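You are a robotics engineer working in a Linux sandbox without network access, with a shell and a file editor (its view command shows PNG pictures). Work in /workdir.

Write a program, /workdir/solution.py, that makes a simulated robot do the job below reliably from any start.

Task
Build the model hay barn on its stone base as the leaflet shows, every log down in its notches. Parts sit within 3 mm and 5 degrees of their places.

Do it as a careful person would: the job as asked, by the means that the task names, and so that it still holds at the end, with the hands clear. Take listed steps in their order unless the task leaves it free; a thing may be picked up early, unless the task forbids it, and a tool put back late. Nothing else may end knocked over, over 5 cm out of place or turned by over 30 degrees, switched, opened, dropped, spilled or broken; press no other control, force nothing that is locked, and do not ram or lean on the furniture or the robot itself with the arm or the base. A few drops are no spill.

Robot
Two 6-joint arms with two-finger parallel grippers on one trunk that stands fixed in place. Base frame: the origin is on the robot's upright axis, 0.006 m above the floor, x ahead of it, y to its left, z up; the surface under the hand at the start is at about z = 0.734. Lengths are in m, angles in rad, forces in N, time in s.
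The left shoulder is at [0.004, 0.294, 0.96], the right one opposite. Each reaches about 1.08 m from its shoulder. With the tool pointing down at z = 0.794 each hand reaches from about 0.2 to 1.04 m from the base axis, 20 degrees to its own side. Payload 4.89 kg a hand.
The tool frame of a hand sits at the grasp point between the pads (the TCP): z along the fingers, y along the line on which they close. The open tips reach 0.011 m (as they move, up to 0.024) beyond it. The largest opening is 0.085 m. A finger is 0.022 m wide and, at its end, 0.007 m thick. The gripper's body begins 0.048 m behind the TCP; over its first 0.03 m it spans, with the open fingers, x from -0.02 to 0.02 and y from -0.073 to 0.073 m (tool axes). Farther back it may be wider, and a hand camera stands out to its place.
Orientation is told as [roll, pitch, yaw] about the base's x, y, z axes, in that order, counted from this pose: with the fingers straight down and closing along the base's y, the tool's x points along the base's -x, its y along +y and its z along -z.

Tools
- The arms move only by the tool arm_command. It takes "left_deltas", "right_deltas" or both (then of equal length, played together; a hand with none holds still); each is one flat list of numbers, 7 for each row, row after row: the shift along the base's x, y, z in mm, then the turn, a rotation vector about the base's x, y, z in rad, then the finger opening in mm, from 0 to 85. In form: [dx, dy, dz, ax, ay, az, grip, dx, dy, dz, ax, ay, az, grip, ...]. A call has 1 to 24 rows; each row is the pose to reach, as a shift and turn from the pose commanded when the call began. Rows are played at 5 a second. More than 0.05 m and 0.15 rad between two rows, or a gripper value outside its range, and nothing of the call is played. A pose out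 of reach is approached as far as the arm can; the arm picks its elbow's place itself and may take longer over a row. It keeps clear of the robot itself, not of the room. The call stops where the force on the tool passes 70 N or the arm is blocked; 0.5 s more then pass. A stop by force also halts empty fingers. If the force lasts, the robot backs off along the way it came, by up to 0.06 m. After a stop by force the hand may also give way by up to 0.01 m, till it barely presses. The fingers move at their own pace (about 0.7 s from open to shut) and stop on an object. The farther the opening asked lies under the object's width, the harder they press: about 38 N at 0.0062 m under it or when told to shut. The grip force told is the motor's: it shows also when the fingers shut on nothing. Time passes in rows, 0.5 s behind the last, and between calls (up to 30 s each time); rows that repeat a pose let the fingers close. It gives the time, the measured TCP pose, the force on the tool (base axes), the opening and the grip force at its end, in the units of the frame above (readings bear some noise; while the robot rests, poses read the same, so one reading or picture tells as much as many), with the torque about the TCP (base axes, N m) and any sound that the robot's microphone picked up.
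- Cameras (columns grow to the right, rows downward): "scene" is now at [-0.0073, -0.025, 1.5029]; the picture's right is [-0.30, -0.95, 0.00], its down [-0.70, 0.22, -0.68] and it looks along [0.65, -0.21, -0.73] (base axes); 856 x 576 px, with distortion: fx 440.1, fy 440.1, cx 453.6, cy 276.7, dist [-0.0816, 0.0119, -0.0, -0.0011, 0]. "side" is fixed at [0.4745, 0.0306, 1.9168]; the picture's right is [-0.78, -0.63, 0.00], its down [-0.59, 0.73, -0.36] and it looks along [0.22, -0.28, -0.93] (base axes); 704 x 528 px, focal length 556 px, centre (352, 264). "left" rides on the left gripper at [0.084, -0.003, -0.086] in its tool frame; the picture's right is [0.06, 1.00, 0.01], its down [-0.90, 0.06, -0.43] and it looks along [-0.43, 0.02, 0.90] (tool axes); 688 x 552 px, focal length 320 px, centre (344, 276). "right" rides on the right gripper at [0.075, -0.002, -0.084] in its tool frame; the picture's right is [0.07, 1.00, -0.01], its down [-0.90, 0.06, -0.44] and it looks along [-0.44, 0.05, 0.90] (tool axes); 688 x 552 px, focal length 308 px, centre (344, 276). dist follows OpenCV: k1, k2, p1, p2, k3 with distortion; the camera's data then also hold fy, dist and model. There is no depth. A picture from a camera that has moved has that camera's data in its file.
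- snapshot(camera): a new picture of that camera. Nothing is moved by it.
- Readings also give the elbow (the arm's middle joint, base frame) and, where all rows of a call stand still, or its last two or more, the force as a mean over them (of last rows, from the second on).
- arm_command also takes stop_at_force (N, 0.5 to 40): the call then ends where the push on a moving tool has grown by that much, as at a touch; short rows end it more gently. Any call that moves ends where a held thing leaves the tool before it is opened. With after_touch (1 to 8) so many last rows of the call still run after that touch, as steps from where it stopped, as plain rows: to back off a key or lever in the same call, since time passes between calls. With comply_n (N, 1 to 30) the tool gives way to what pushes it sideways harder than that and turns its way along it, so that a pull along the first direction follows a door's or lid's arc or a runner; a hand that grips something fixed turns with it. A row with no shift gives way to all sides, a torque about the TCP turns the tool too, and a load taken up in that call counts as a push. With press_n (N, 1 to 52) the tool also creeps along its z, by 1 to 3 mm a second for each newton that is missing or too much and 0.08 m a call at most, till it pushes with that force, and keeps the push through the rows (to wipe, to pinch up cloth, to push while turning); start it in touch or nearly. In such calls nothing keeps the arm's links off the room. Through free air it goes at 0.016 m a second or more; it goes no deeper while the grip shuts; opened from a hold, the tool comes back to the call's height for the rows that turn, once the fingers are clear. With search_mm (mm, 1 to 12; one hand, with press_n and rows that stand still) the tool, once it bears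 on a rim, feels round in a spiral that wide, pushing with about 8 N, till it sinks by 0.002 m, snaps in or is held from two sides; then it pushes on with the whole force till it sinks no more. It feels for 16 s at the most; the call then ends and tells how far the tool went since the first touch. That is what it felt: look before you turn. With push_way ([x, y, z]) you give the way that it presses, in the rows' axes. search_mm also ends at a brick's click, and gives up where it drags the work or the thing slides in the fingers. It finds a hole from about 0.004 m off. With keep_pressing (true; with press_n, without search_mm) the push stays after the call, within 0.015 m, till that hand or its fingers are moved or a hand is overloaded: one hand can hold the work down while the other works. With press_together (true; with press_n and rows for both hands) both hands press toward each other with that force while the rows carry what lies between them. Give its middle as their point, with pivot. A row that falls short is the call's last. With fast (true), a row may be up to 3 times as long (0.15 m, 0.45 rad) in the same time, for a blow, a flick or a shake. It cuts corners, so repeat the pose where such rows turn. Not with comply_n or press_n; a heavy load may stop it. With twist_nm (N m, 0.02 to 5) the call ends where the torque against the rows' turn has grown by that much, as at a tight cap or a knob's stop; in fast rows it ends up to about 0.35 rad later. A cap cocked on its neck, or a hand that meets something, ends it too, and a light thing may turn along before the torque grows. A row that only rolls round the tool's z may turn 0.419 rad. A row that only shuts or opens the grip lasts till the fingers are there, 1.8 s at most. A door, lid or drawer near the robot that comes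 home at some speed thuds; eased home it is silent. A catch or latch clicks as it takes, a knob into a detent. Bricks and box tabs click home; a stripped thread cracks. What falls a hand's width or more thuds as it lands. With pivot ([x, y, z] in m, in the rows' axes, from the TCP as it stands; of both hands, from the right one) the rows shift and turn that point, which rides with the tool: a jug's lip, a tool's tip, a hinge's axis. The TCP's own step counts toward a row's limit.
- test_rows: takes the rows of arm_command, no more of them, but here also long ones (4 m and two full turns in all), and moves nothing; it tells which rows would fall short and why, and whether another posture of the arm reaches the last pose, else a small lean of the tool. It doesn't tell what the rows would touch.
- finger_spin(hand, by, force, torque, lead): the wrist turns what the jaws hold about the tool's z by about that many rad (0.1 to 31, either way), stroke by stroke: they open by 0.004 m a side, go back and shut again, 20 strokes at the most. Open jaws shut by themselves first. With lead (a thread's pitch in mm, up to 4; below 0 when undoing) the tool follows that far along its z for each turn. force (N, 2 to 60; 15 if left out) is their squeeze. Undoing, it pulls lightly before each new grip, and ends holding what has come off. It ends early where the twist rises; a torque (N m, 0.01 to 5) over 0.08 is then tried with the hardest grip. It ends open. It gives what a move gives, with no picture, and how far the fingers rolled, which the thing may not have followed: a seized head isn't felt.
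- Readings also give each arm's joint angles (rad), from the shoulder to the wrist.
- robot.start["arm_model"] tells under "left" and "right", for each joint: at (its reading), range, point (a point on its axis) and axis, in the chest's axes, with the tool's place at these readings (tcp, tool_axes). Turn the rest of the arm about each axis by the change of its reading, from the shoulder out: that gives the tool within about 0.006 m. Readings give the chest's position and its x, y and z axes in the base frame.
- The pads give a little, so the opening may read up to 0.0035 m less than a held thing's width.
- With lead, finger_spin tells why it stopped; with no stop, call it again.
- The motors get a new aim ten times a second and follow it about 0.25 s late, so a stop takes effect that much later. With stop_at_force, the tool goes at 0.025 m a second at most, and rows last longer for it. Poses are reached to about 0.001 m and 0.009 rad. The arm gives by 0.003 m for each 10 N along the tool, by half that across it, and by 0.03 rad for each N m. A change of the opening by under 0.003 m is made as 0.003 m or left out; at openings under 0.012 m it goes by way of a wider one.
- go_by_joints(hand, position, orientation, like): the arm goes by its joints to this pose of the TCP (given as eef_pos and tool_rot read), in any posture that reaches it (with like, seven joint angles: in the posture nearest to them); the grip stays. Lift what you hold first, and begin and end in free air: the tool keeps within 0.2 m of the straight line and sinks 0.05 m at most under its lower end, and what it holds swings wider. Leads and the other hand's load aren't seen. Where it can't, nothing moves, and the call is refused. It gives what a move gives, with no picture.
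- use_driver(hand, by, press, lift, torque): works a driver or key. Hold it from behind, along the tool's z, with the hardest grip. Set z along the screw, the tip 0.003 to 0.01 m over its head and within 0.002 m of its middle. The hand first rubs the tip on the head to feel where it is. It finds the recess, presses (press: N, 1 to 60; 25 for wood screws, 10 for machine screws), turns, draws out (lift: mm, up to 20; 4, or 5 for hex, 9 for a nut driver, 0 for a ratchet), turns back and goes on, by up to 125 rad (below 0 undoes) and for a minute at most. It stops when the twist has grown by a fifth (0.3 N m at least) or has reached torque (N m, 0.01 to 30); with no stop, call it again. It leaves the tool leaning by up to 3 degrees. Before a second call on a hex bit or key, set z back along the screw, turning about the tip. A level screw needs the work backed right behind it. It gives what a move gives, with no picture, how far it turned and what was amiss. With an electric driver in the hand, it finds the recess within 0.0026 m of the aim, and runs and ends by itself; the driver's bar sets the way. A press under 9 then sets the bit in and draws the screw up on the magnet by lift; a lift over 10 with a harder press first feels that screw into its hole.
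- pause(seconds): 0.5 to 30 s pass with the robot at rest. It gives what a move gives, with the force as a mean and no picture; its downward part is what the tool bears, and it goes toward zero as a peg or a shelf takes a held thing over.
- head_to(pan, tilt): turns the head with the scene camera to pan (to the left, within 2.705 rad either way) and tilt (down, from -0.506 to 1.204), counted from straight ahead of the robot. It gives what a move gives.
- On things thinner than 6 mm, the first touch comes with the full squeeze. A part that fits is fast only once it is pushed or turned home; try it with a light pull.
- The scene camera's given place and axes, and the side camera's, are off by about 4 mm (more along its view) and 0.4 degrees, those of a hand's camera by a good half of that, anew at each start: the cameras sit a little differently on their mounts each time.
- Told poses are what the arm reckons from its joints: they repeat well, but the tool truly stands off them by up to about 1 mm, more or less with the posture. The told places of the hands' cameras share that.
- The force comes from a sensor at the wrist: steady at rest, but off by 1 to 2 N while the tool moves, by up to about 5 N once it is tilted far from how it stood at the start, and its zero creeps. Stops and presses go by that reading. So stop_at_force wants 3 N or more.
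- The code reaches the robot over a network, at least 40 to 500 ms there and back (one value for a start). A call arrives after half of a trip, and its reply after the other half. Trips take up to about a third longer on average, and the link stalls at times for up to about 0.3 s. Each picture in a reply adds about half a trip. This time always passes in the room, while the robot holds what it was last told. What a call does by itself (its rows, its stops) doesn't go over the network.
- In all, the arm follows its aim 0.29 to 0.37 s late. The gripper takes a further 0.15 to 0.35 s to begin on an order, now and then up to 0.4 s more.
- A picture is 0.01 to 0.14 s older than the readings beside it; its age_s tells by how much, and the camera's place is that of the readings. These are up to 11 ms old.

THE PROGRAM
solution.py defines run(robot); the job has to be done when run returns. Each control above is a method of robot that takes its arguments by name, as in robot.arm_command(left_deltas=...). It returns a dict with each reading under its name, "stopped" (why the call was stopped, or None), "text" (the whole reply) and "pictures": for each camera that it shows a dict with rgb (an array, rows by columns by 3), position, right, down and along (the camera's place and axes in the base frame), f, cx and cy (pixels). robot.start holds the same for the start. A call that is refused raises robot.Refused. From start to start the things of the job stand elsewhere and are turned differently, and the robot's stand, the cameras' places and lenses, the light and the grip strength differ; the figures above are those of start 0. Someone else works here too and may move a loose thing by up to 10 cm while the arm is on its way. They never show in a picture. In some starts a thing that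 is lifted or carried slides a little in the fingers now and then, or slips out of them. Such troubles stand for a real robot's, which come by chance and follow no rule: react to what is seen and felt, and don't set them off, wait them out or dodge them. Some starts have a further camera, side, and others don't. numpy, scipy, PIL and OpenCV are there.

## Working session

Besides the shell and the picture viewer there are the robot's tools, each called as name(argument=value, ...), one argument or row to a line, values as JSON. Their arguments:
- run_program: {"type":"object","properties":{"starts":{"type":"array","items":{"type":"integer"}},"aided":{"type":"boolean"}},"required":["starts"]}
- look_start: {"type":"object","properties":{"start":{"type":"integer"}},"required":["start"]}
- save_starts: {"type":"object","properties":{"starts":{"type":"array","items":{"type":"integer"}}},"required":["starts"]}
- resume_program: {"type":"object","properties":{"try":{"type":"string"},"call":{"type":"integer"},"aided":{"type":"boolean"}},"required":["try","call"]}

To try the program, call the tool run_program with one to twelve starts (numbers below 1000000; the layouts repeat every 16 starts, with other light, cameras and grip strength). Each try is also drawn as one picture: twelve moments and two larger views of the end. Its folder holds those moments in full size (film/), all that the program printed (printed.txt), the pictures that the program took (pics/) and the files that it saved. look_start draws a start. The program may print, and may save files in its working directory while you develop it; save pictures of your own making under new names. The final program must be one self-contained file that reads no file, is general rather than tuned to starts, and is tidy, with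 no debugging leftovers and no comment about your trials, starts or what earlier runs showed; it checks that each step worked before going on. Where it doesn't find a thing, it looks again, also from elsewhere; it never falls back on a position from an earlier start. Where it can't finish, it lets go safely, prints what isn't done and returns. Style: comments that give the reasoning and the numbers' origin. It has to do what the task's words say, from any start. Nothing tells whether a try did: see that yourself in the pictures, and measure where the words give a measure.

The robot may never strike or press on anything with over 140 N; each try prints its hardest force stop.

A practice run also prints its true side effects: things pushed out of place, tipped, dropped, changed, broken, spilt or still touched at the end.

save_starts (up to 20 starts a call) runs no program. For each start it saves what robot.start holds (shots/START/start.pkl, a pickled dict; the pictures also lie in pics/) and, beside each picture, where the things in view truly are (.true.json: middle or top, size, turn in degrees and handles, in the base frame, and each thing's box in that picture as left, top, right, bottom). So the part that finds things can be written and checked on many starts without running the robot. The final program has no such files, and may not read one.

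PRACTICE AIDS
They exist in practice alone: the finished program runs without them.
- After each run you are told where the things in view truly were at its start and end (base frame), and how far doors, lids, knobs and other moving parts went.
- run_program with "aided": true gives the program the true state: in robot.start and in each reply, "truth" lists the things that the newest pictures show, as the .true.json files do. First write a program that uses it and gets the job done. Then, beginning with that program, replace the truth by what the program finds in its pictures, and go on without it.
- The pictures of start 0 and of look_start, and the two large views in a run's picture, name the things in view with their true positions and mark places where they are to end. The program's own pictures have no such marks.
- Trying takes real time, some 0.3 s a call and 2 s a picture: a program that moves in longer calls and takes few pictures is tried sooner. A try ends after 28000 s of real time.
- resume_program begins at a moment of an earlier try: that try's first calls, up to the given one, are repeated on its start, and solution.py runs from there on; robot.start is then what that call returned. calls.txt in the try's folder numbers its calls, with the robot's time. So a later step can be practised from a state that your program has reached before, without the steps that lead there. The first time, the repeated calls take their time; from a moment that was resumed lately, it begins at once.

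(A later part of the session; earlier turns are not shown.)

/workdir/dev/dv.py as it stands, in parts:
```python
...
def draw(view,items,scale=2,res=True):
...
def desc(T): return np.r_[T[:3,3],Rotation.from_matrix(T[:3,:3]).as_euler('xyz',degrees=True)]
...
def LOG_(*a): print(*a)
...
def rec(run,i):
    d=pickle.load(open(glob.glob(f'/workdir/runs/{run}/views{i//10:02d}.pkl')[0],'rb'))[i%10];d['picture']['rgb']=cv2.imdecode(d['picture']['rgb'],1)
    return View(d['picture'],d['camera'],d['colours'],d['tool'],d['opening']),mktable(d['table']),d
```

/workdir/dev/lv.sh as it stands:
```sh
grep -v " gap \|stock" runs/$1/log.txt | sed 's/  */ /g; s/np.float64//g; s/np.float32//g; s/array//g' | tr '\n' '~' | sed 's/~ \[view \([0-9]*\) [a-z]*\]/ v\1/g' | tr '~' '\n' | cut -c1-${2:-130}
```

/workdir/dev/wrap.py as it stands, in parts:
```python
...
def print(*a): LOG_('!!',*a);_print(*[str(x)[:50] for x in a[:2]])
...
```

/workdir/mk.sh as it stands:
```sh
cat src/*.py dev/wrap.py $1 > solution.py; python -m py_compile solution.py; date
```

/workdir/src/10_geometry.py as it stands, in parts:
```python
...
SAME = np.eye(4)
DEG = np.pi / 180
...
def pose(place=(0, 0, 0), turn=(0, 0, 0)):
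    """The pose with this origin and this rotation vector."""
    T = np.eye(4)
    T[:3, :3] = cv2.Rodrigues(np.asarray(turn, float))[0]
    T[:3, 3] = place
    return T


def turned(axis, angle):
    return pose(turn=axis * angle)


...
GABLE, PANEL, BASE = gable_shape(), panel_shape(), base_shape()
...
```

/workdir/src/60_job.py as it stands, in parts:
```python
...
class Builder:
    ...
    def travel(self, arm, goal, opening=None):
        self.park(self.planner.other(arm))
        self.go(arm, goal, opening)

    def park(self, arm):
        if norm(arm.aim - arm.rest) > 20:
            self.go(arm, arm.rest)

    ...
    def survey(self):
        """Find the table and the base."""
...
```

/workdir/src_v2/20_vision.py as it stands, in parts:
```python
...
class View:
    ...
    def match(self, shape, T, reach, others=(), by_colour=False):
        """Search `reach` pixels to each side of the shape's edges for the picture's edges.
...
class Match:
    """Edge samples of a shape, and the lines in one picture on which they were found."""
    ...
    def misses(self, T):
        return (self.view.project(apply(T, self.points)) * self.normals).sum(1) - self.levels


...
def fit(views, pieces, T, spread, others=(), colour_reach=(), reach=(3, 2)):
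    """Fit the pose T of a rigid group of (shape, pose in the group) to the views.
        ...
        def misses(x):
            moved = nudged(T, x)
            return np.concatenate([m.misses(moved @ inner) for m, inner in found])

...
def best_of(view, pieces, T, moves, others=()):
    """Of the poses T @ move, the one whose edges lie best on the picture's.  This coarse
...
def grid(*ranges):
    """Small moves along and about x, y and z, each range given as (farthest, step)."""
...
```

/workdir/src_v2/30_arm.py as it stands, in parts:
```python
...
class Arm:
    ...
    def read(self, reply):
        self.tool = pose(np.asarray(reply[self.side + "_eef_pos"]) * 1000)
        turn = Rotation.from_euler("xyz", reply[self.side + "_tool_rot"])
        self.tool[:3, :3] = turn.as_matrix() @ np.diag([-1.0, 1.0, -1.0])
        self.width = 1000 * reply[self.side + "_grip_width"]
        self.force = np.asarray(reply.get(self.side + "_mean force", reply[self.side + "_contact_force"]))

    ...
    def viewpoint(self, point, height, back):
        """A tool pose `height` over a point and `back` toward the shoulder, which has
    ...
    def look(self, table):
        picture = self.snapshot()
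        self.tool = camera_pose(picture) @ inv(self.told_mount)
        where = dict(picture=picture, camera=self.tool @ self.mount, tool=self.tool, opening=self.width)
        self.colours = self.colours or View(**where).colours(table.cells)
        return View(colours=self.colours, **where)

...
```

View /workdir/start0/pics/000_scene.png

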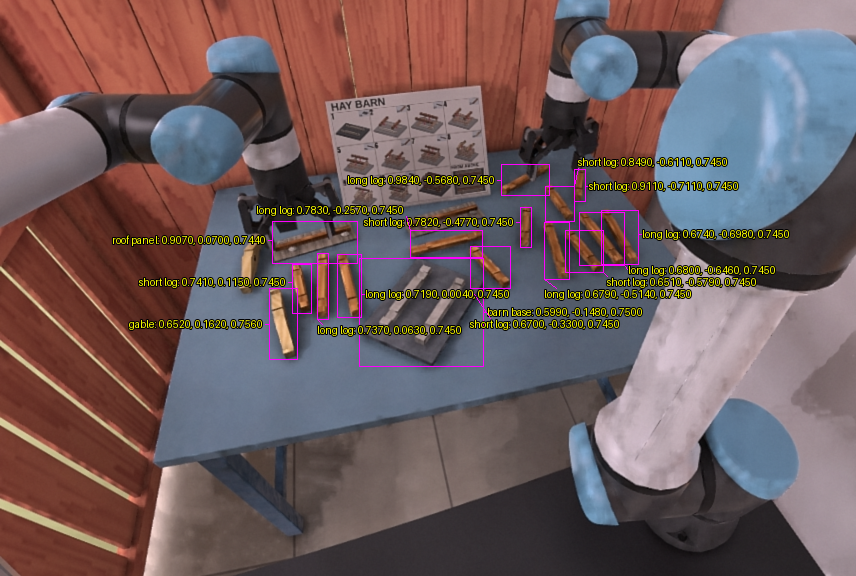

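```bash
cd /workdir && export OMP_NUM_THREADS=1 && (python dev/t16.py 6 7 8 > /tmp/a.txt & python dev/t16.py 9 12 13 > /tmp/b.txt; wait; cat /tmp/a.txt /tmp/b.txt); sh dev/lv.sh 013_start7 | tail -42
```

```text
6 left 9 
   px 1.45 xy [0.33 0.78] err [-0.3  0.5  1.2] rot [ 0.  0. -0.] tr [-0. -0.  0.]
   px 1.37 xy [0.28 0.67] err [0.3 0.9 1.5] rot [-0.24  0.4  -0.38] tr [-0.  0.  0.]
   px 1.34 xy [0.29 0.64] err [-1.7 -0.8  0.6] rot [-0.14  0.51  0.82] tr [-2.7 -1.9  0.8]
6 right 33 
   px 1.54 xy [1.03 0.47] err [0.6 0.  1.8] rot [-0.  0. -0.] tr [ 0.  0. -0.]
   px 1.48 xy [0.98 0.32] err [0.3 0.2 2. ] rot [-0.11  0.29 -0.02] tr [ 0.  0. -0.]
   px 1.44 xy [0.95 0.23] err [0.  0.4 9.1] rot [ 0.01  0.24 -0.02] tr [ 0.3  0.6 -7.2]
7 left 3 
   px 0.48 xy [0.45 0.24] err [-1.1 -0.5  0.2] rot [-0.  0.  0.] tr [0. 0. 0.]
   px 0.35 xy [0.05 0.11] err [-0.9 -0.3 -0.2] rot [-0.1   0.12  0.03] tr [ 0. -0.  0.]
   px 0.35 xy [0.05 0.11] err [-0.9 -0.1 -0.3] rot [-0.16  0.06  0.01] tr [ 0.4 -0.2  0.2]
7 right 35 
   px 0.55 xy [0.32 0.17] err [-0.3 -0.1  0.2] rot [-0. -0.  0.] tr [-0.  0. -0.]
   px 0.50 xy [0.22 0.16] err [-0.2  0.   0.2] rot [-0.03 -0.12  0.05] tr [-0.  0. -0.]
   px 0.46 xy [0.18 0.12] err [-0.2  0.1  0.9] rot [ 0.06 -0.11  0.07] tr [-0.1  0.3 -0.7]
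8 left 7 
   px 0.52 xy [0.33 0.26] err [ 0.1 -0.8 -0.6] rot [-0.  0.  0.] tr [ 0. -0. -0.]
   px 0.40 xy [0.14 0.12] err [-0.3 -0.7 -0.6] rot [0.06 0.17 0.14] tr [ 0. -0.  0.]
   px 0.37 xy [0.12 0.05] err [-0.7 -0.3  0.1] rot [-0.    0.1   0.07] tr [ 0.6 -0.2 -0.6]
8 right 36 
   px 0.75 xy [0.34 0.32] err [1.  0.3 0.6] rot [ 0.  0. -0.] tr [ 0. -0.  0.]
   px 0.67 xy [0.27 0.31] err [0.9 0.2 0.7] rot [ 0.06  0.09 -0.12] tr [-0.  0.  0.]
   px 0.64 xy [0.29 0.29] err [ 1.   0.1 -1.1] rot [ 0.14  0.17 -0.1 ] tr [-0.2  0.2  1.9]
9 left 13 
   px 0.57 xy [0.12 0.25] err [-0.1 -0.2 -0.7] rot [-0.  0.  0.] tr [ 0. -0. -0.]
   px 0.54 xy [0.14 0.24] err [-0.3 -0.1 -0.5] rot [0.04 0.11 0.04] tr [ 0. -0. -0.]
   px 0.52 xy [0.11 0.27] err [-0.4 -0.1 -0.6] rot [-0.01  0.02  0.03] tr [ 0.3 -0.2  0. ]
9 right 28 
   px 0.88 xy [0.48 0.56] err [-0.   0.4 -0.4] rot [0.   0.01 0.  ] tr [ 0. -0. -0.]
   px 0.62 xy [0.35 0.22] err [-0.5  0.2 -0.3] rot [0.03 0.34 0.07] tr [ 0. -0.  0.]
   px 0.40 xy [0.17 0.13] err [-0.8  0.1 -0.2] rot [-0.03  0.12  0.07] tr [ 0.8 -0.3 -0.2]
12 left 12 
   px 0.60 xy [0.39 0.12] err [-0.1 -0.6 -0.2] rot [ 0. -0. -0.] tr [-0. -0.  0.]
   px 0.41 xy [0.11 0.16] err [ 0.4 -0.5 -0.3] rot [-0.08 -0.06 -0.25] tr [ 0. -0.  0.]
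   px 0.37 xy [0.07 0.11] err [ 0.2 -0.6 -0.5] rot [-0.15 -0.11 -0.21] tr [ 0.1 -0.3  0.2]
12 right 27 
   px 0.54 xy [0.18 0.27] err [ 0.3 -0.3 -0.9] rot [-0.  0. -0.] tr [ 0.  0. -0.]
   px 0.45 xy [0.13 0.14] err [ 0.1 -0.1 -0.8] rot [-0.12  0.12 -0.09] tr [-0.  0.  0.]
   px 0.44 xy [0.13 0.14] err [ 0.1 -0.1 -1.3] rot [-0.1   0.17 -0.09] tr [-0.1  0.1  0.5]
13 left 3 
   px 0.58 xy [0.27 0.76] err [-0.6 -1.2  1.2] rot [0. 0. 0.] tr [0. 0. 0.]
   px 0.49 xy [0.12 0.32] err [-0.6 -1.1  1.2] rot [0.   0.2  0.08] tr [0. 0. 0.]
   px 0.38 xy [0.07 0.07] err [0.2 0.2 0.9] rot [ 0.13 -0.09 -0.22] tr [1.3 0.8 0.2]
13 right 44 
   px 0.56 xy [0.31 0.28] err [-0.  -0.1 -0.1] rot [0. 0. 0.] tr [0. 0. 0.]
   px 0.54 xy [0.24 0.25] err [-0.  -0.1 -0.1] rot [0.02 0.05 0.09] tr [0. 0. 0.]
   px 0.47 xy [0.22 0.19] err [-0.2 -0.3  0.3] rot [ 0.08 -0.03  0.12] tr [ 0.4  0.1 -0.5]
 base [ 0. -0.3 -0. -0.1] 0.75 False lean [ 1.2 0.4 0. -0.1] 0.89
 down [ 0. -0.2 -0.6 -0.2 -0.1 0.1] [1.1 1.2 0.3] v82
 base [-1.2 -0.2 -0. -0. ] 0.76 False lean [ 2.4 0.6 0.5 -0.1] 0.86
 done [-2.5 0.2 -0.8 -0.1 -0. 0.2] 0.99 2.5
!! the roof panel is 2.5 mm off its place
roof panel left (0, 0, 0, 0) [ 609. -126.] seat 529.4 v83
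 pick True [ 1.1 -0.1 -0.6 0.3 -0. -0.2] [0.96]
 gripped 613.0 11.9 [0. 0.5 0. ] v84
 held [ 0.3 -0. -0.2 0.2 0.2 0.2] 0.91 11.9 v85
 held [-0.1 -0. 0.1 0. -0.1 -0.1] 0.91 11.9
 base [ 0. -0. 0. 0.] 0.0 False lean [ 0.4 1.5 -0.1 -0.1] 0.91
 down [-0.4 -0.4 -0.5 0.3 -0. 0. ] [-0.1 -0.1 -0.3] v86
 base [-0.9 0.7 -0.1 -0.1] 0.86 False lean [ 1.3 0.6 0.4 -0.1] 0.88
 done [-0.5 -0.6 -1.3 0.1 0. -0.1] 0.97 1.4
roof panel left (0, 0, -8, 0) [932. 183.] seat 626.2 v87
 pick False [-1.9 2.7 1.5 0.1 -0.3 0.3] [0.87]
 gripped 638.5 11.9 [-0. -0.6 0.1] v88
 held [ 1. 0.1 -0.4 0.4 -0.2 0. ] 0.89 11.9 v89
 held [ 0.9 -0.1 0.1 -0. -0.1 -0. ] 0.89 11.9
 base [ 0.8 1. -0.1 -0.2] 0.71 False lean [ 0.1 0.4 -0.5 0.1] 0.75
 down [-0.6 0.8 -0.9 0.4 0. 0.2] [-0.2 -1.4 1.8] v90
 base [ 1.3 1. 0.2 -0.3] 0.7 False lean [-0.6 -0.1 -0.7 0.2] 0.82
 done [ 2.4 0.6 -0.9 -0.2 0.1 0.2] 0.94 2.5
!! the roof panel is 2.5 mm off its place
roof panel right (0, 0, 0, 0) [ 579. -219.] seat 600.8 v91
 pick True [ 0.5 -0.8 0.5 0.1 -0.1 0.2] [0.91]
 gripped 674.2 11.9 [-0.9 0.3 0.2] v92
 held [-0.9 -0. 0.4 -0.3 -0.2 -0.1] 0.97 11.9 v93
 held [-0. -0. -0.1 -0. 0.2 0. ] 0.97 11.9
 base [ 0. -0. 0. 0.] 0.0 False lean [1.1 0.5 0.3 0.1] 0.67
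 down [ 0.1 0.3 -0.7 -0.1 -0.1 0.3] [-0.6 0. 0.3] v94
 base [ 0. 0.6 -0. -0. ] 0.76 False lean [1. 0.3 0.7 0. ] 0.75
 done [-0.2 -0.3 -1.2 -0.1 0.4 0.4] 0.97 1.8 v95
base [ 596.6 -172.4 750.6 -0.2 0.1 162.3] 0.64
base [ 596.6 -172.4 750.6 -0.2 0.1 162.3] 0.64 v96 v97 v98 v99 v100
studied [ 597.3 -172.8 750.4] 0 18 [] v101
base [ 596.8 -172.5 750.6 -0.2 0.1 162.3] 0.64
base [ 596.8 -172.5 750.6 -0.2 0.1 162.3] 0.64 v102 v103 v104 v105 v106
studied [ 597.3 -172.8 750.4] 0 18 [] v107
base [ 596.8 -172.5 750.7 -0.2 0.1 162.3] 0.66
!! The barn is built.
cpu 100.327326138
```

```bash
cd /workdir && cat > dev/x_cal.py <<'E'

def _run(robot):
    b=Builder(robot);b.survey()
    for arm in b.arms:
        LOG_('mount',arm.side,desc(arm.mount@inv(arm.told_mount))*10)
        for h in (200,110):
            T=arm.viewpoint(b.table.barn[:3,3],h,0)
            for roll in (-2,0,2) if h==200 else (1.5,0,-1.5):
                try: b.travel(arm,T@turned(Z,roll),85);arm.look(b.table)
                except Setback as e: print(e)
    for a in b.arms:b.park(a)
E
sh mk.sh dev/x_cal.py
```

```text
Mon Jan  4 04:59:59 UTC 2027
```

run_program(
  starts=[5,6,8,9,13],
)

```text
start 5: the program ran to its end; ended at 97 s after 39 calls; force stops 0; side effects: none; picture: runs/014_start5/film.png
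truly, at the start (base frame, m): barn base middle [0.848, -0.06, 0.753], turned -86.0 degrees; short log middle [0.823, 0.112, 0.748], turned -163.0 degrees; short log middle [0.743, -0.509, 0.748], turned 65.0 degrees; long log middle [0.676, 0.019, 0.748], turned -73.0 degrees; long log middle [0.765, -0.258, 0.748], turned 1.0 degrees; short log middle [1.07, -0.456, 0.748], turned 9.0 degrees; short log middle [0.945, -0.42, 0.748], turned 106.0 degrees; long log middle [0.791, -0.342, 0.748], turned -9.0 degrees; long log middle [0.841, 0.253, 0.748], turned -8.0 degrees; short log middle [0.831, 0.211, 0.748], turned 173.0 degrees; short log middle [0.895, -0.612, 0.748], turned -170.0 degrees; long log middle [0.866, 0.443, 0.748], turned -168.0 degrees; long log middle [0.781, -0.409, 0.748], turned 1.0 degrees; long log middle [1.089, -0.514, 0.748], turned -176.0 degrees; gable middle [0.848, 0.31, 0.759], turned -4.0 degrees; roof panel middle [1.09, 0.338, 0.747], turned -122.0 degrees
truly, at the end (base frame, m): barn base middle [0.848, -0.06, 0.753], turned -86.0 degrees; short log middle [0.823, 0.112, 0.748], turned -163.0 degrees; short log middle [0.743, -0.509, 0.748], turned 65.0 degrees; long log middle [0.676, 0.019, 0.748], turned -73.0 degrees; long log middle [0.765, -0.258, 0.748], turned 1.0 degrees; short log middle [1.07, -0.456, 0.748], turned 9.0 degrees; short log middle [0.945, -0.42, 0.748], turned 106.0 degrees; long log middle [0.791, -0.342, 0.748], turned -9.0 degrees; long log middle [0.841, 0.253, 0.748], turned -8.0 degrees; short log middle [0.831, 0.211, 0.748], turned 173.0 degrees; short log middle [0.895, -0.612, 0.748], turned -170.0 degrees; long log middle [0.866, 0.443, 0.748], turned -168.0 degrees; long log middle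 [0.781, -0.409, 0.748], turned 1.0 degrees; long log middle [1.089, -0.514, 0.748], turned -176.0 degrees; gable middle [0.848, 0.31, 0.759], turned -4.0 degrees; roof panel middle [1.09, 0.338, 0.747], turned -122.0 degrees

start 6: the program ran to its end; ended at 79 s after 38 calls; force stops 0; side effects: none; picture: runs/014_start6/film.png
truly, at the start (base frame, m): barn base middle [0.71, -0.114, 0.749], turned -85.0 degrees; short log middle [0.757, 0.055, 0.744], turned 179.0 degrees; short log middle [0.609, -0.572, 0.744], turned 24.0 degrees; long log middle [0.632, -0.404, 0.744], turned -9.0 degrees; long log middle [0.803, -0.654, 0.744], turned -175.0 degrees; short log middle [0.884, -0.538, 0.744], turned -1.0 degrees; short log middle [0.952, -0.382, 0.744], turned -2.0 degrees; long log middle [0.713, -0.281, 0.744], turned -6.0 degrees; long log middle [0.75, 0.205, 0.744], turned -179.0 degrees; short log middle [0.922, -0.474, 0.744], turned -19.0 degrees; short log middle [0.621, -0.444, 0.744], turned -9.0 degrees; long log middle [0.833, 0.144, 0.744], turned -6.0 degrees; long log middle [0.747, 0.099, 0.744], turned -4.0 degrees; long log middle [0.721, -0.329, 0.744], turned 177.0 degrees; gable middle [0.695, 0.28, 0.755], turned 13.0 degrees; roof panel middle [1.037, 0.217, 0.743], turned 91.0 degrees
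truly, at the end (base frame, m): barn base middle [0.71, -0.114, 0.749], turned -85.0 degrees; short log middle [0.757, 0.055, 0.744], turned 179.0 degrees; short log middle [0.609, -0.572, 0.744], turned 24.0 degrees; long log middle [0.632, -0.404, 0.744], turned -9.0 degrees; long log middle [0.803, -0.654, 0.744], turned -175.0 degrees; short log middle [0.884, -0.538, 0.744], turned -1.0 degrees; short log middle [0.952, -0.382, 0.744], turned -2.0 degrees; long log middle [0.713, -0.281, 0.744], turned -6.0 degrees; long log middle [0.75, 0.205, 0.744], turned -179.0 degrees; short log middle [0.922, -0.474, 0.744], turned -19.0 degrees; short log middle [0.621, -0.444, 0.744], turned -9.0 degrees; long log middle [0.833, 0.144, 0.744], turned -6.0 degrees; long log middle [0.747, 0.099, 0.744], turned -4.0 degrees; long log middle [0.721, -0.329, 0.744], turned 177.0 degrees; gable middle [0.695, 0.28, 0.755], turned 13.0 degrees; roof panel middle [1.037, 0.217, 0.743], turned 91.0 degrees

start 8: the program ran to its end; ended at 88 s after 38 calls; force stops 0; side effects: none; picture: runs/014_start8/film.png
truly, at the start (base frame, m): barn base middle [0.7, -0.203, 0.754], turned -154.0 degrees; short log middle [0.964, -0.623, 0.749], turned -147.0 degrees; short log middle [0.932, -0.492, 0.749], turned 168.0 degrees; long log middle [0.594, -0.667, 0.749], turned -179.0 degrees; long log middle [0.722, -0.414, 0.749], turned 14.0 degrees; short log middle [0.604, -0.606, 0.749], turned 175.0 degrees; short log middle [0.67, 0.035, 0.749], turned 1.0 degrees; long log middle [0.826, -0.338, 0.749], turned -2.0 degrees; long log middle [0.651, 0.141, 0.749], turned 3.0 degrees; short log middle [0.753, -0.497, 0.749], turned -172.0 degrees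; short log middle [0.673, -0.559, 0.749], turned -16.0 degrees; long log middle [0.767, -0.67, 0.749], turned 60.0 degrees; long log middle [0.67, 0.089, 0.749], turned -175.0 degrees; long log middle [0.727, -0.045, 0.749], turned 9.0 degrees; gable middle [0.73, 0.331, 0.76], turned -167.0 degrees; roof panel middle [1.022, 0.129, 0.748], turned -162.0 degrees
truly, at the end (base frame, m): barn base middle [0.7, -0.203, 0.754], turned -154.0 degrees; short log middle [0.964, -0.623, 0.749], turned -147.0 degrees; short log middle [0.932, -0.492, 0.749], turned 168.0 degrees; long log middle [0.594, -0.667, 0.749], turned -179.0 degrees; long log middle [0.722, -0.414, 0.749], turned 14.0 degrees; short log middle [0.604, -0.606, 0.749], turned 175.0 degrees; short log middle [0.67, 0.035, 0.749], turned 1.0 degrees; long log middle [0.826, -0.338, 0.749], turned -2.0 degrees; long log middle [0.651, 0.141, 0.749], turned 3.0 degrees; short log middle [0.753, -0.497, 0.749], turned -172.0 degrees; short log middle [0.673, -0.559, 0.749], turned -16.0 degrees; long log middle [0.767, -0.67, 0.749], turned 60.0 degrees; long log middle [0.67, 0.089, 0.749], turned -175.0 degrees; long log middle [0.727, -0.045, 0.749], turned 9.0 degrees; gable middle [0.73, 0.331, 0.76], turned -167.0 degrees; roof panel middle [1.022, 0.129, 0.748], turned -162.0 degrees

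start 9: the program ran to its end; ended at 77 s after 38 calls; force stops 0; side effects: none; picture: runs/014_start9/film.png
truly, at the start (base frame, m): barn base middle [0.641, -0.212, 0.755], turned 75.0 degrees; short log middle [0.662, -0.482, 0.749], turned -7.0 degrees; short log middle [0.879, -0.74, 0.749], turned 160.0 degrees; long log middle [0.792, -0.677, 0.749], turned 4.0 degrees; long log middle [0.867, -0.618, 0.749], turned -17.0 degrees; short log middle [0.841, -0.468, 0.749], turned -68.0 degrees; short log middle [0.613, -0.402, 0.749], turned -178.0 degrees; long log middle [0.644, -0.756, 0.749], turned 163.0 degrees; long log middle [0.717, 0.106, 0.749], turned -6.0 degrees; short log middle [0.747, 0.005, 0.749], turned -176.0 degrees; short log middle [0.767, 0.058, 0.749], turned -4.0 degrees; long log middle [0.693, -0.547, 0.749], turned -1.0 degrees; long log middle [0.556, -0.649, 0.749], turned -9.0 degrees; long log middle [0.745, -0.065, 0.749], turned -9.0 degrees; gable middle [0.796, 0.155, 0.761], turned -12.0 degrees; roof panel middle [0.991, 0.118, 0.748], turned -129.0 degrees
truly, at the end (base frame, m): barn base middle [0.641, -0.212, 0.755], turned 75.0 degrees; short log middle [0.662, -0.482, 0.749], turned -7.0 degrees; short log middle [0.879, -0.74, 0.749], turned 160.0 degrees; long log middle [0.792, -0.677, 0.749], turned 4.0 degrees; long log middle [0.867, -0.618, 0.749], turned -17.0 degrees; short log middle [0.841, -0.468, 0.749], turned -68.0 degrees; short log middle [0.613, -0.402, 0.749], turned -178.0 degrees; long log middle [0.644, -0.756, 0.749], turned 163.0 degrees; long log middle [0.717, 0.106, 0.749], turned -6.0 degrees; short log middle [0.747, 0.005, 0.749], turned -176.0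 degrees; short log middle [0.767, 0.058, 0.749], turned -4.0 degrees; long log middle [0.693, -0.547, 0.749], turned -1.0 degrees; long log middle [0.556, -0.649, 0.749], turned -9.0 degrees; long log middle [0.745, -0.065, 0.749], turned -9.0 degrees; gable middle [0.796, 0.155, 0.761], turned -12.0 degrees; roof panel middle [0.991, 0.118, 0.748], turned -129.0 degrees

start 13: the program ran to its end; ended at 83 s after 38 calls; force stops 0; side effects: none; picture: runs/014_start13/film.png
truly, at the start (base frame, m): barn base middle [0.656, -0.274, 0.763], turned -5.0 degrees; short log middle [0.843, -0.522, 0.758], turned 50.0 degrees; short log middle [0.724, 0.074, 0.758], turned 3.0 degrees; long log middle [0.648, -0.629, 0.758], turned 8.0 degrees; long log middle [0.661, -0.502, 0.758], turned -18.0 degrees; short log middle [0.65, -0.565, 0.758], turned 2.0 degrees; short log middle [0.559, -0.736, 0.758], turned -132.0 degrees; long log middle [0.589, -0.407, 0.758], turned -16.0 degrees; long log middle [0.829, -0.749, 0.758], turned 148.0 degrees; short log middle [0.937, -0.7, 0.758], turned -86.0 degrees; short log middle [0.712, -0.855, 0.758], turned 3.0 degrees; long log middle [0.709, -0.007, 0.758], turned -10.0 degrees; long log middle [0.714, -0.05, 0.758], turned -11.0 degrees; long log middle [0.745, -0.138, 0.758], turned -11.0 degrees; gable middle [0.747, 0.145, 0.769], turned -12.0 degrees; roof panel middle [0.969, 0.021, 0.757], turned -41.0 degrees
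truly, at the end (base frame, m): barn base middle [0.656, -0.274, 0.763], turned -5.0 degrees; short log middle [0.843, -0.522, 0.758], turned 50.0 degrees; short log middle [0.724, 0.074, 0.758], turned 3.0 degrees; long log middle [0.648, -0.629, 0.758], turned 8.0 degrees; long log middle [0.661, -0.502, 0.758], turned -18.0 degrees; short log middle [0.65, -0.565, 0.758], turned 2.0 degrees; short log middle [0.559, -0.736, 0.758], turned -132.0 degrees; long log middle [0.589, -0.407, 0.758], turned -16.0 degrees; long log middle [0.829, -0.749, 0.758], turned 148.0 degrees; short log middle [0.937, -0.7, 0.758], turned -86.0 degrees; short log middle [0.712, -0.855, 0.758], turned 3.0 degrees; long log middle [0.709, -0.007, 0.758], turned -10.0 degrees; long log middle [0.714, -0.05, 0.758], turned -11.0 degrees; long log middle [0.745, -0.138, 0.758], turned -11.0 degrees; gable middle [0.747, 0.145, 0.769], turned -12.0 degrees; roof panel middle [0.969, 0.021, 0.757], turned -41.0 degrees
```

```bash
cd /workdir && cat > dev/t20.py <<'E'
exec(open('/workdir/dev/dv.py').read())
import re
from scipy.optimize import least_squares
TR={5:(848,-60,737),6:(710,-114,733),8:(700,-203,738),9:(641,-212,738.5),13:(656,-274,747)}
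for s in map(int,sys.argv[1:]):
    run=f'014_start{s}';n=int(re.findall(r'\[view (\d+)',open(f'/workdir/runs/{run}/log.txt').read())[-1])+1
    print([l for l in open(f'/workdir/runs/{run}/log.txt') if l.startswith(('mount','base','!!'))])
    D={'left':[],'right':[]};ims=[]
    for i in range(2,n):
        v,tb,d=rec(run,i)
        B,sp=fit([v],[(BASE,SAME)],best_of(v,[(BASE,SAME)],tb.barn,grid((6,1),(6,1),(4,2))),(2,2,2,.01,.01,.01),(),reach=(4,3,2));m=v.match(BASE,B,2)
        print('  ',i,d['side'],desc(inv(tb.barn)@B),round(sp,2),len(m.weight),round(v.picture['f']))
        ims.append(cv2.resize(draw(v,[(BASE,B)]),(516,414),interpolation=cv2.INTER_AREA))
        k=(abs(m.misses(B))<.9)&(m.weight>.1);D[d['side']].append((i,Match(v,m.points[k],m.normals[k],m.levels[k],m.weight[k]),tb.barn))
    ims+=[0*ims[0]]*(-len(ims)%3);cv2.imwrite(f'v/cal{s}.png',np.vstack([np.hstack(ims[i:i+3]) for i in range(0,len(ims),3)]))
    for side,ALL in D.items():
        B0=ALL[0][2];out=[]
        for L,w in ((ALL,[1e3]*6),(ALL[:3],[1]*3+[1e3]*3),(ALL[:3],[1]*6),(ALL,[1]*3+[1e3]*3),(ALL,[1]*5+[1e3])):
            def res(x,one=None,dx=np.zeros(3)):
                B=pose(dx)@B0@pose(x[:3],Z*x[3]*DEG);C=pose(x[7:10],x[4:7]*DEG)
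                return np.concatenate([m.misses(m.view.tool@inv(C)@inv(m.view.tool)@B) for _,m,_ in (L if one is None else [one])])
            r=least_squares(lambda x:np.r_[res(x),x[4:]*w],np.zeros(10));x=r.x
            dv=np.array([least_squares(lambda d:np.r_[res(x,o,np.r_[d,0]),d],np.zeros(2)).x for o in ALL])
            out.append(f'{len(L)} px {np.sqrt(np.mean(res(x)**2)):.2f} xy {dv.std(0)} err {((B0@pose(x[:3]))[:3,3]-TR[s]).round(1)} yaw {x[3]:.2f} rot {x[4:7]} tr {x[7:].round(1)}')
        print(s,side,'\n   '+'\n   '.join(out),flush=True)
E
export OMP_NUM_THREADS=1; (python dev/t20.py 6 5 8 > /tmp/a.txt & python dev/t20.py 9 13 > /tmp/b.txt; wait; cat /tmp/a.txt /tmp/b.txt)
```

```text
['base [ 712.2 -113.4  735.1   -0.1   -0.    94.5] 0.86\n', 'mount left [-58.5 -20.1  22.3  -0.8   0.3   0.6]\n', 'mount right [-20.8   1.   22.6   1.6   0.6  -0.9]\n']
   2 left [ 0.09  2.92 -2.24 -0.24 -0.06  0.05] 0.89 314 295
   3 left [-0.86  2.92 -2.11 -0.38 -0.11  0.08] 0.94 384 295
   4 left [-0.63  4.02 -2.64  0.18 -0.01  0.11] 0.92 361 295
   5 left [-0.88  3.41 -2.39 -0.15  0.04  0.07] 0.91 384 295
   6 left [-1.02  2.74 -1.81 -0.08 -0.02  0.02] 0.94 449 295
   7 left [-0.36  2.91 -2.01 -0.33  0.02 -0.01] 0.89 405 295
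   8 right [ 0.53  2.02 -0.75 -0.05 -0.05  0.14] 0.85 380 278
   9 right [ 0.06 -0.29 -0.34 -0.74 -0.1   0.05] 0.85 384 278
   10 right [-1.78  1.86 -0.76 -0.08  0.28  0.09] 0.9 368 278
   11 right [-1.31  1.14 -0.3  -0.52  0.29  0.01] 0.9 296 278
   12 right [-0.46  0.72 -0.16 -0.43 -0.05  0.13] 0.82 520 278
   13 right [ 0.35  1.57 -0.46 -0.22 -0.19  0.12] 0.93 359 278
6 left 
   6 px 0.63 xy [0.33 0.35] err [-0.8 -0.3  0.3] yaw 0.04 rot [-0.  0. -0.] tr [ 0.  0. -0.]
   3 px 0.39 xy [0.16 0.23] err [-1.1 -0.1 -0.2] yaw 0.65 rot [-0.06  0.17 -0.57] tr [ 0.  0. -0.]
   3 px 0.39 xy [0.18 0.2 ] err [-1.1 -0.1 -0.2] yaw 0.61 rot [ 0.    0.15 -0.52] tr [ 0.1  0.2 -0. ]
   6 px 0.48 xy [0.15 0.18] err [-0.9 -0.3  0.1] yaw 0.27 rot [-0.05  0.17 -0.24] tr [ 0. -0. -0.]
   6 px 0.44 xy [0.1  0.16] err [-1.  -0.2  0. ] yaw 0.17 rot [-0.08  0.02 -0.15] tr [ 0.4 -0.1 -0. ]
6 right 
   6 px 1.03 xy [0.64 0.84] err [1.  0.2 2.1] yaw 0.05 rot [ 0.  0. -0.] tr [ 0. -0.  0.]
   3 px 0.44 xy [0.13 0.34] err [ 0.8 -0.   1.6] yaw 1.26 rot [-0.01  0.41 -1.16] tr [0. 0. 0.]
   3 px 0.43 xy [0.23 0.31] err [ 0.8 -0.   1.4] yaw 1.25 rot [ 0.16  0.28 -1.13] tr [0.4 0.6 0.2]
   6 px 0.43 xy [0.14 0.15] err [0.8 0.1 1.8] yaw -0.15 rot [-0.    0.41  0.23] tr [ 0. -0.  0.]
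   6 px 0.42 xy [0.13 0.15] err [0.8 0.1 1.8] yaw -0.11 rot [-0.03  0.36  0.2 ] tr [ 0.1 -0.1  0. ]
['base [847.8 -60.5 737.2  -0.    0.1  93.4] 0.93\n', 'mount left [-22.3   1.3  -3.4  -0.8  -0.    0.9]\n', 'mount right [-16.9 -20.    5.9  -0.   -0.3  -0.2]\n']
   2 left [ 1.55  1.06 -1.2   0.3   0.15  0.2 ] 0.94 384 305
   3 left [-0.37 -0.8  -0.56 -0.2   0.11  0.26] 0.91 436 305
   4 left [-1.07  1.33 -0.88  0.01  0.35  0.23] 0.93 366 305
   5 left [-1.19  0.76 -0.57  0.15  0.34  0.19] 0.9 400 305
   6 left [-0.28 -0.5  -0.54 -0.15  0.15  0.28] 0.93 517 305
   7 left [ 1.11  0.46 -0.72  0.17  0.02  0.28] 0.91 366 305
   8 right [ 0.37  0.83  0.12  0.17 -0.14  0.01] 0.89 387 305
   9 right [ 0.23  0.2   0.37 -0.14  0.23  0.05] 0.91 385 305
   10 right [-0.63  0.6   0.13  0.08 -0.01  0.05] 0.9 371 305
   11 right [-0.46  0.13  0.35  0.01  0.09  0.04] 0.95 315 305
   12 right [-0.08 -0.05  0.86 -0.04  0.06  0.04] 0.9 522 305
   13 right [ 0.23  0.34  0.36  0.04 -0.09  0.06] 0.93 390 305
5 left 
   6 px 1.20 xy [0.7  0.97] err [-0.5 -0.8  0. ] yaw 0.31 rot [0.   0.01 0.  ] tr [ 0. -0. -0.]
   3 px 0.38 xy [0.24 0.25] err [-0.8 -0.6 -0.7] yaw -0.60 rot [0.11 0.4  0.85] tr [ 0.  0. -0.]
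   3 px 0.36 xy [0.12 0.16] err [-0.8 -0.6 -0.6] yaw -0.60 rot [0.13 0.17 0.86] tr [ 0.8  0.1 -0.1]
   6 px 0.50 xy [0.18 0.2 ] err [-0.7 -0.6 -0.4] yaw -0.07 rot [0.13 0.44 0.35] tr [ 0. -0. -0.]
   6 px 0.35 xy [0.05 0.1 ] err [-0.8 -0.5 -0.6] yaw -0.15 rot [0.05 0.18 0.42] tr [ 0.7 -0.2 -0. ]
5 right 
   6 px 0.58 xy [0.26 0.35] err [-0.4 -0.6  0.9] yaw 0.04 rot [-0.  0.  0.] tr [ 0.  0. -0.]
   3 px 0.38 xy [0.25 0.15] err [-0.8 -0.6  0.4] yaw 0.45 rot [ 0.01  0.14 -0.38] tr [-0. -0. -0.]
   3 px 0.38 xy [0.26 0.19] err [-0.8 -0.6  0.4] yaw 0.38 rot [-0.1   0.15 -0.33] tr [-0.  -0.4 -0.1]
   6 px 0.44 xy [0.19 0.06] err [-0.5 -0.5  0.8] yaw -0.35 rot [0.   0.15 0.4 ] tr [ 0.  0. -0.]
   6 px 0.40 xy [0.14 0.09] err [-0.6 -0.6  0.7] yaw -0.30 rot [0.01 0.01 0.36] tr [ 0.4  0.  -0. ]
['base [ 701.  -202.6  739.8   -0.    -0.1   25.5] 0.8\n', 'mount left [-25.9   1.5   8.7   0.2   0.5   0.1]\n', 'mount right [-20.1 -28.2   5.   -0.1   1.    0.6]\n']
   2 left [-1.39  1.44 -2.65  0.33 -0.23 -0.05] 0.78 378 268
   3 left [-1.14 -0.76 -1.33 -0.12 -0.09  0.05] 0.85 355 268
   4 left [-3.26 -0.14 -2.34 -0.09 -0.06 -0.01] 0.81 319 268
   5 left [-2.6  -0.45 -2.08 -0.47 -0.07  0.07] 0.89 350 268
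   6 left [-1.21 -0.47 -1.82 -0.07 -0.07  0.05] 0.86 437 268
   7 left [-0.84  0.81 -2.12 -0.05  0.03  0.05] 0.82 379 268
   8 right [-0.22 -0.11 -1.   -0.61 -0.27 -0.05] 0.83 356 283
   9 right [ 0.32  0.07 -0.4  -0.1  -0.23 -0.04] 0.85 338 283
   10 right [-0.25 -0.55 -0.64 -0.19 -0.43  0.02] 0.9 387 283
   11 right [-0.11 -0.15 -0.85 -0.15 -0.31 -0.  ] 0.87 371 283
   12 right [-0.08  0.17 -0.52 -0.19 -0.13 -0.01] 0.87 348 283
   13 right [-0.22  0.03 -0.73 -0.2  -0.08 -0.07] 0.86 360 283
8 left 
   6 px 1.03 xy [0.76 0.76] err [-0.4 -0.3  0.3] yaw -0.01 rot [ 0.  0. -0.] tr [ 0. -0. -0.]
   3 px 0.47 xy [0.1  0.19] err [-0.9 -0.4 -0.4] yaw 0.55 rot [ 0.04  0.38 -0.56] tr [ 0. -0.  0.]
   3 px 0.46 xy [0.07 0.04] err [-0.9 -0.4 -0.3] yaw 0.59 rot [ 0.01  0.16 -0.6 ] tr [ 0.8 -0.1  0. ]
   6 px 0.51 xy [0.13 0.17] err [-0.7 -0.3 -0.2] yaw 0.09 rot [ 0.06  0.41 -0.06] tr [ 0.  0. -0.]
   6 px 0.43 xy [0.05 0.07] err [-0.8 -0.3 -0.3] yaw 0.27 rot [ 0.06  0.15 -0.24] tr [0.7 0.  0. ]
8 right 
   6 px 0.51 xy [0.15 0.23] err [1.  0.3 1.1] yaw -0.08 rot [ 0.  0. -0.] tr [ 0. -0.  0.]
   3 px 0.47 xy [0.14 0.12] err [1.1 0.2 1. ] yaw -0.12 rot [0.06 0.06 0.09] tr [ 0. -0.  0.]
   3 px 0.46 xy [0.24 0.25] err [1.1 0.2 0.9] yaw -0.06 rot [ 0.03 -0.12  0.03] tr [ 0.6 -0.1  0.1]
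   6 px 0.47 xy [0.14 0.1 ] err [1.  0.2 1. ] yaw 0.16 rot [ 0.07  0.04 -0.22] tr [-0. -0.  0.]
   6 px 0.47 xy [0.12 0.09] err [1.  0.2 1.1] yaw 0.12 rot [ 0.03  0.09 -0.18] tr [-0.1 -0.1  0. ]
['base [ 641.7 -211.3  737.7   -0.    -0.    74.8] 0.95\n', 'mount left [ -5.6 -12.4 -29.5   0.7   0.1  -0.1]\n', 'mount right [  1.6  16.6 -15.5   0.5   0.2  -0.4]\n']
   2 left [-0.89  1.99  0.2   0.53 -0.22  0.14] 0.83 304 312
   3 left [-0.88  0.51  0.54  0.07  0.01  0.09] 0.85 386 312
   4 left [-2.17  1.64  0.87  0.17  0.14 -0.02] 0.91 355 312
   5 left [-1.9   1.06  0.85  0.18  0.22  0.05] 0.89 376 312
   6 left [-1.29  0.45  1.07 -0.04 -0.02  0.12] 0.92 486 312
   7 left [-0.63  1.37  0.69 -0.13  0.03  0.04] 0.91 328 312
   8 right [ 0.28  2.73  0.54  0.44 -0.23  0.05] 0.94 340 277
   9 right [-0.09  0.28  0.73 -0.23  0.01  0.06] 0.92 384 277
   10 right [-2.4   1.56  0.34  0.1   0.52  0.07] 0.92 306 277
   11 right [-1.93  0.71  1.14 -0.09  0.28  0.02] 0.93 337 277
   12 right [-0.3   0.37  1.3  -0.19  0.01  0.08] 0.94 453 277
   13 right [-0.24  1.94  1.04  0.01 -0.24  0.13] 0.93 386 277
9 left 
   6 px 0.83 xy [0.49 0.54] err [-0.6 -0.3  0.3] yaw 0.03 rot [ 0.  0. -0.] tr [ 0. -0. -0.]
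   3 px 0.45 xy [0.34 0.21] err [-0.9 -0.2 -0.2] yaw -1.03 rot [0.16 0.19 1.11] tr [ 0. -0.  0.]
   3 px 0.44 xy [0.29 0.18] err [-0.9 -0.2 -0.4] yaw -0.99 rot [0.13 0.1  1.06] tr [ 0.3 -0.1  0.2]
   6 px 0.53 xy [0.19 0.19] err [-0.7 -0.3  0.1] yaw -0.05 rot [0.18 0.21 0.11] tr [ 0. -0. -0.]
   6 px 0.43 xy [0.11 0.14] err [-0.8 -0.2  0. ] yaw -0.04 rot [0.04 0.01 0.09] tr [ 0.6 -0.4 -0. ]
9 right 
   6 px 1.11 xy [0.66 0.97] err [-0.5  0.3  0.9] yaw 0.05 rot [0. 0. 0.] tr [ 0. -0. -0.]
   3 px 0.36 xy [0.33 0.15] err [-1.   0.4 -0.3] yaw -0.26 rot [0.02 0.44 0.34] tr [-0. -0.  0.]
   3 px 0.36 xy [0.34 0.16] err [-1.   0.4 -0.4] yaw -0.26 rot [0.01 0.46 0.34] tr [-0.1 -0.   0. ]
   6 px 0.49 xy [0.27 0.13] err [-0.8  0.4  0.3] yaw -0.63 rot [0.07 0.46 0.71] tr [ 0. -0. -0.]
   6 px 0.38 xy [0.12 0.12] err [-0.9  0.3  0.2] yaw -0.46 rot [-0.05  0.19  0.55] tr [ 0.8 -0.3 -0. ]
['base [ 655.9 -273.7  746.6    0.    -0.1   -5.2] 0.83\n', 'mount left [-17.3   7.6   8.   -1.    0.7   0.7]\n', 'mount right [-3.7 -9.5  7.2  0.3 -0.3  0.2]\n']
   2 left [-0.18 -0.02  0.63  0.59 -0.23 -0.17] 0.86 369 326
   3 left [ 0.09 -0.99  2.18  0.29 -0.33 -0.16] 0.88 338 326
   4 left [-0.83 -1.05  1.53  0.38 -0.16 -0.18] 0.79 386 326
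   5 left [-0.35 -1.36  1.74  0.12 -0.21 -0.16] 0.82 583 326
   6 left [ 0.14 -1.17  1.99 -0.03 -0.17 -0.16] 0.85 462 326
   7 left [ 0.26 -0.42  1.47  0.1  -0.38 -0.2 ] 0.83 385 326
   8 right [-0.6   0.1  -0.24  0.03  0.07  0.02] 0.84 359 322
   9 right [ 0.09 -0.21 -0.05  0.4  -0.25  0.1 ] 0.8 337 322
   10 right [-0.4  -0.75  0.02  0.32 -0.04 -0.  ] 0.89 359 322
   11 right [-0.17 -0.85  0.32  0.13 -0.01 -0.02] 0.89 443 322
   12 right [ 0.1  -0.52  0.2   0.28 -0.03  0.05] 0.84 422 322
   13 right [-0.2  -0.31  0.16 -0.11 -0.06  0.01] 0.86 465 322
13 left 
   6 px 0.69 xy [0.31 0.31] err [-0.2 -0.7  1.7] yaw -0.20 rot [ 0.  0. -0.] tr [ 0. -0. -0.]
   3 px 0.42 xy [0.21 0.4 ] err [-0.4 -0.5  1. ] yaw 1.88 rot [ 0.01  0.19 -2.08] tr [0. 0. 0.]
   3 px 0.42 xy [0.19 0.37] err [-0.4 -0.5  1. ] yaw 1.90 rot [ 0.06  0.14 -2.1 ] tr [0.2 0.2 0. ]
   6 px 0.51 xy [0.14 0.18] err [-0.3 -0.7  1.4] yaw 0.11 rot [-0.   0.2 -0.3] tr [ 0. -0. -0.]
   6 px 0.45 xy [0.09 0.12] err [-0.4 -0.7  1.3] yaw 0.23 rot [-0.02  0.04 -0.43] tr [ 0.5 -0.  -0. ]
13 right 
   6 px 0.54 xy [0.2  0.26] err [-0.3 -0.2  0.1] yaw 0.03 rot [-0.  0.  0.] tr [ 0.  0. -0.]
   3 px 0.43 xy [0.1  0.28] err [-0.4 -0.1 -0.5] yaw 0.90 rot [ 0.01  0.14 -0.87] tr [0. 0. 0.]
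   3 px 0.43 xy [0.05 0.23] err [-0.4 -0.1 -0.5] yaw 0.84 rot [ 0.11 -0.01 -0.8 ] tr [ 0.5  0.4 -0. ]
   6 px 0.45 xy [0.07 0.1 ] err [-0.4 -0.1 -0.1] yaw -0.26 rot [0.   0.13 0.3 ] tr [ 0.  0. -0.]
   6 px 0.41 xy [0.03 0.08] err [-0.4 -0.1 -0.2] yaw -0.29 rot [0.05 0.01 0.32] tr [ 0.3  0.1 -0. ]
```

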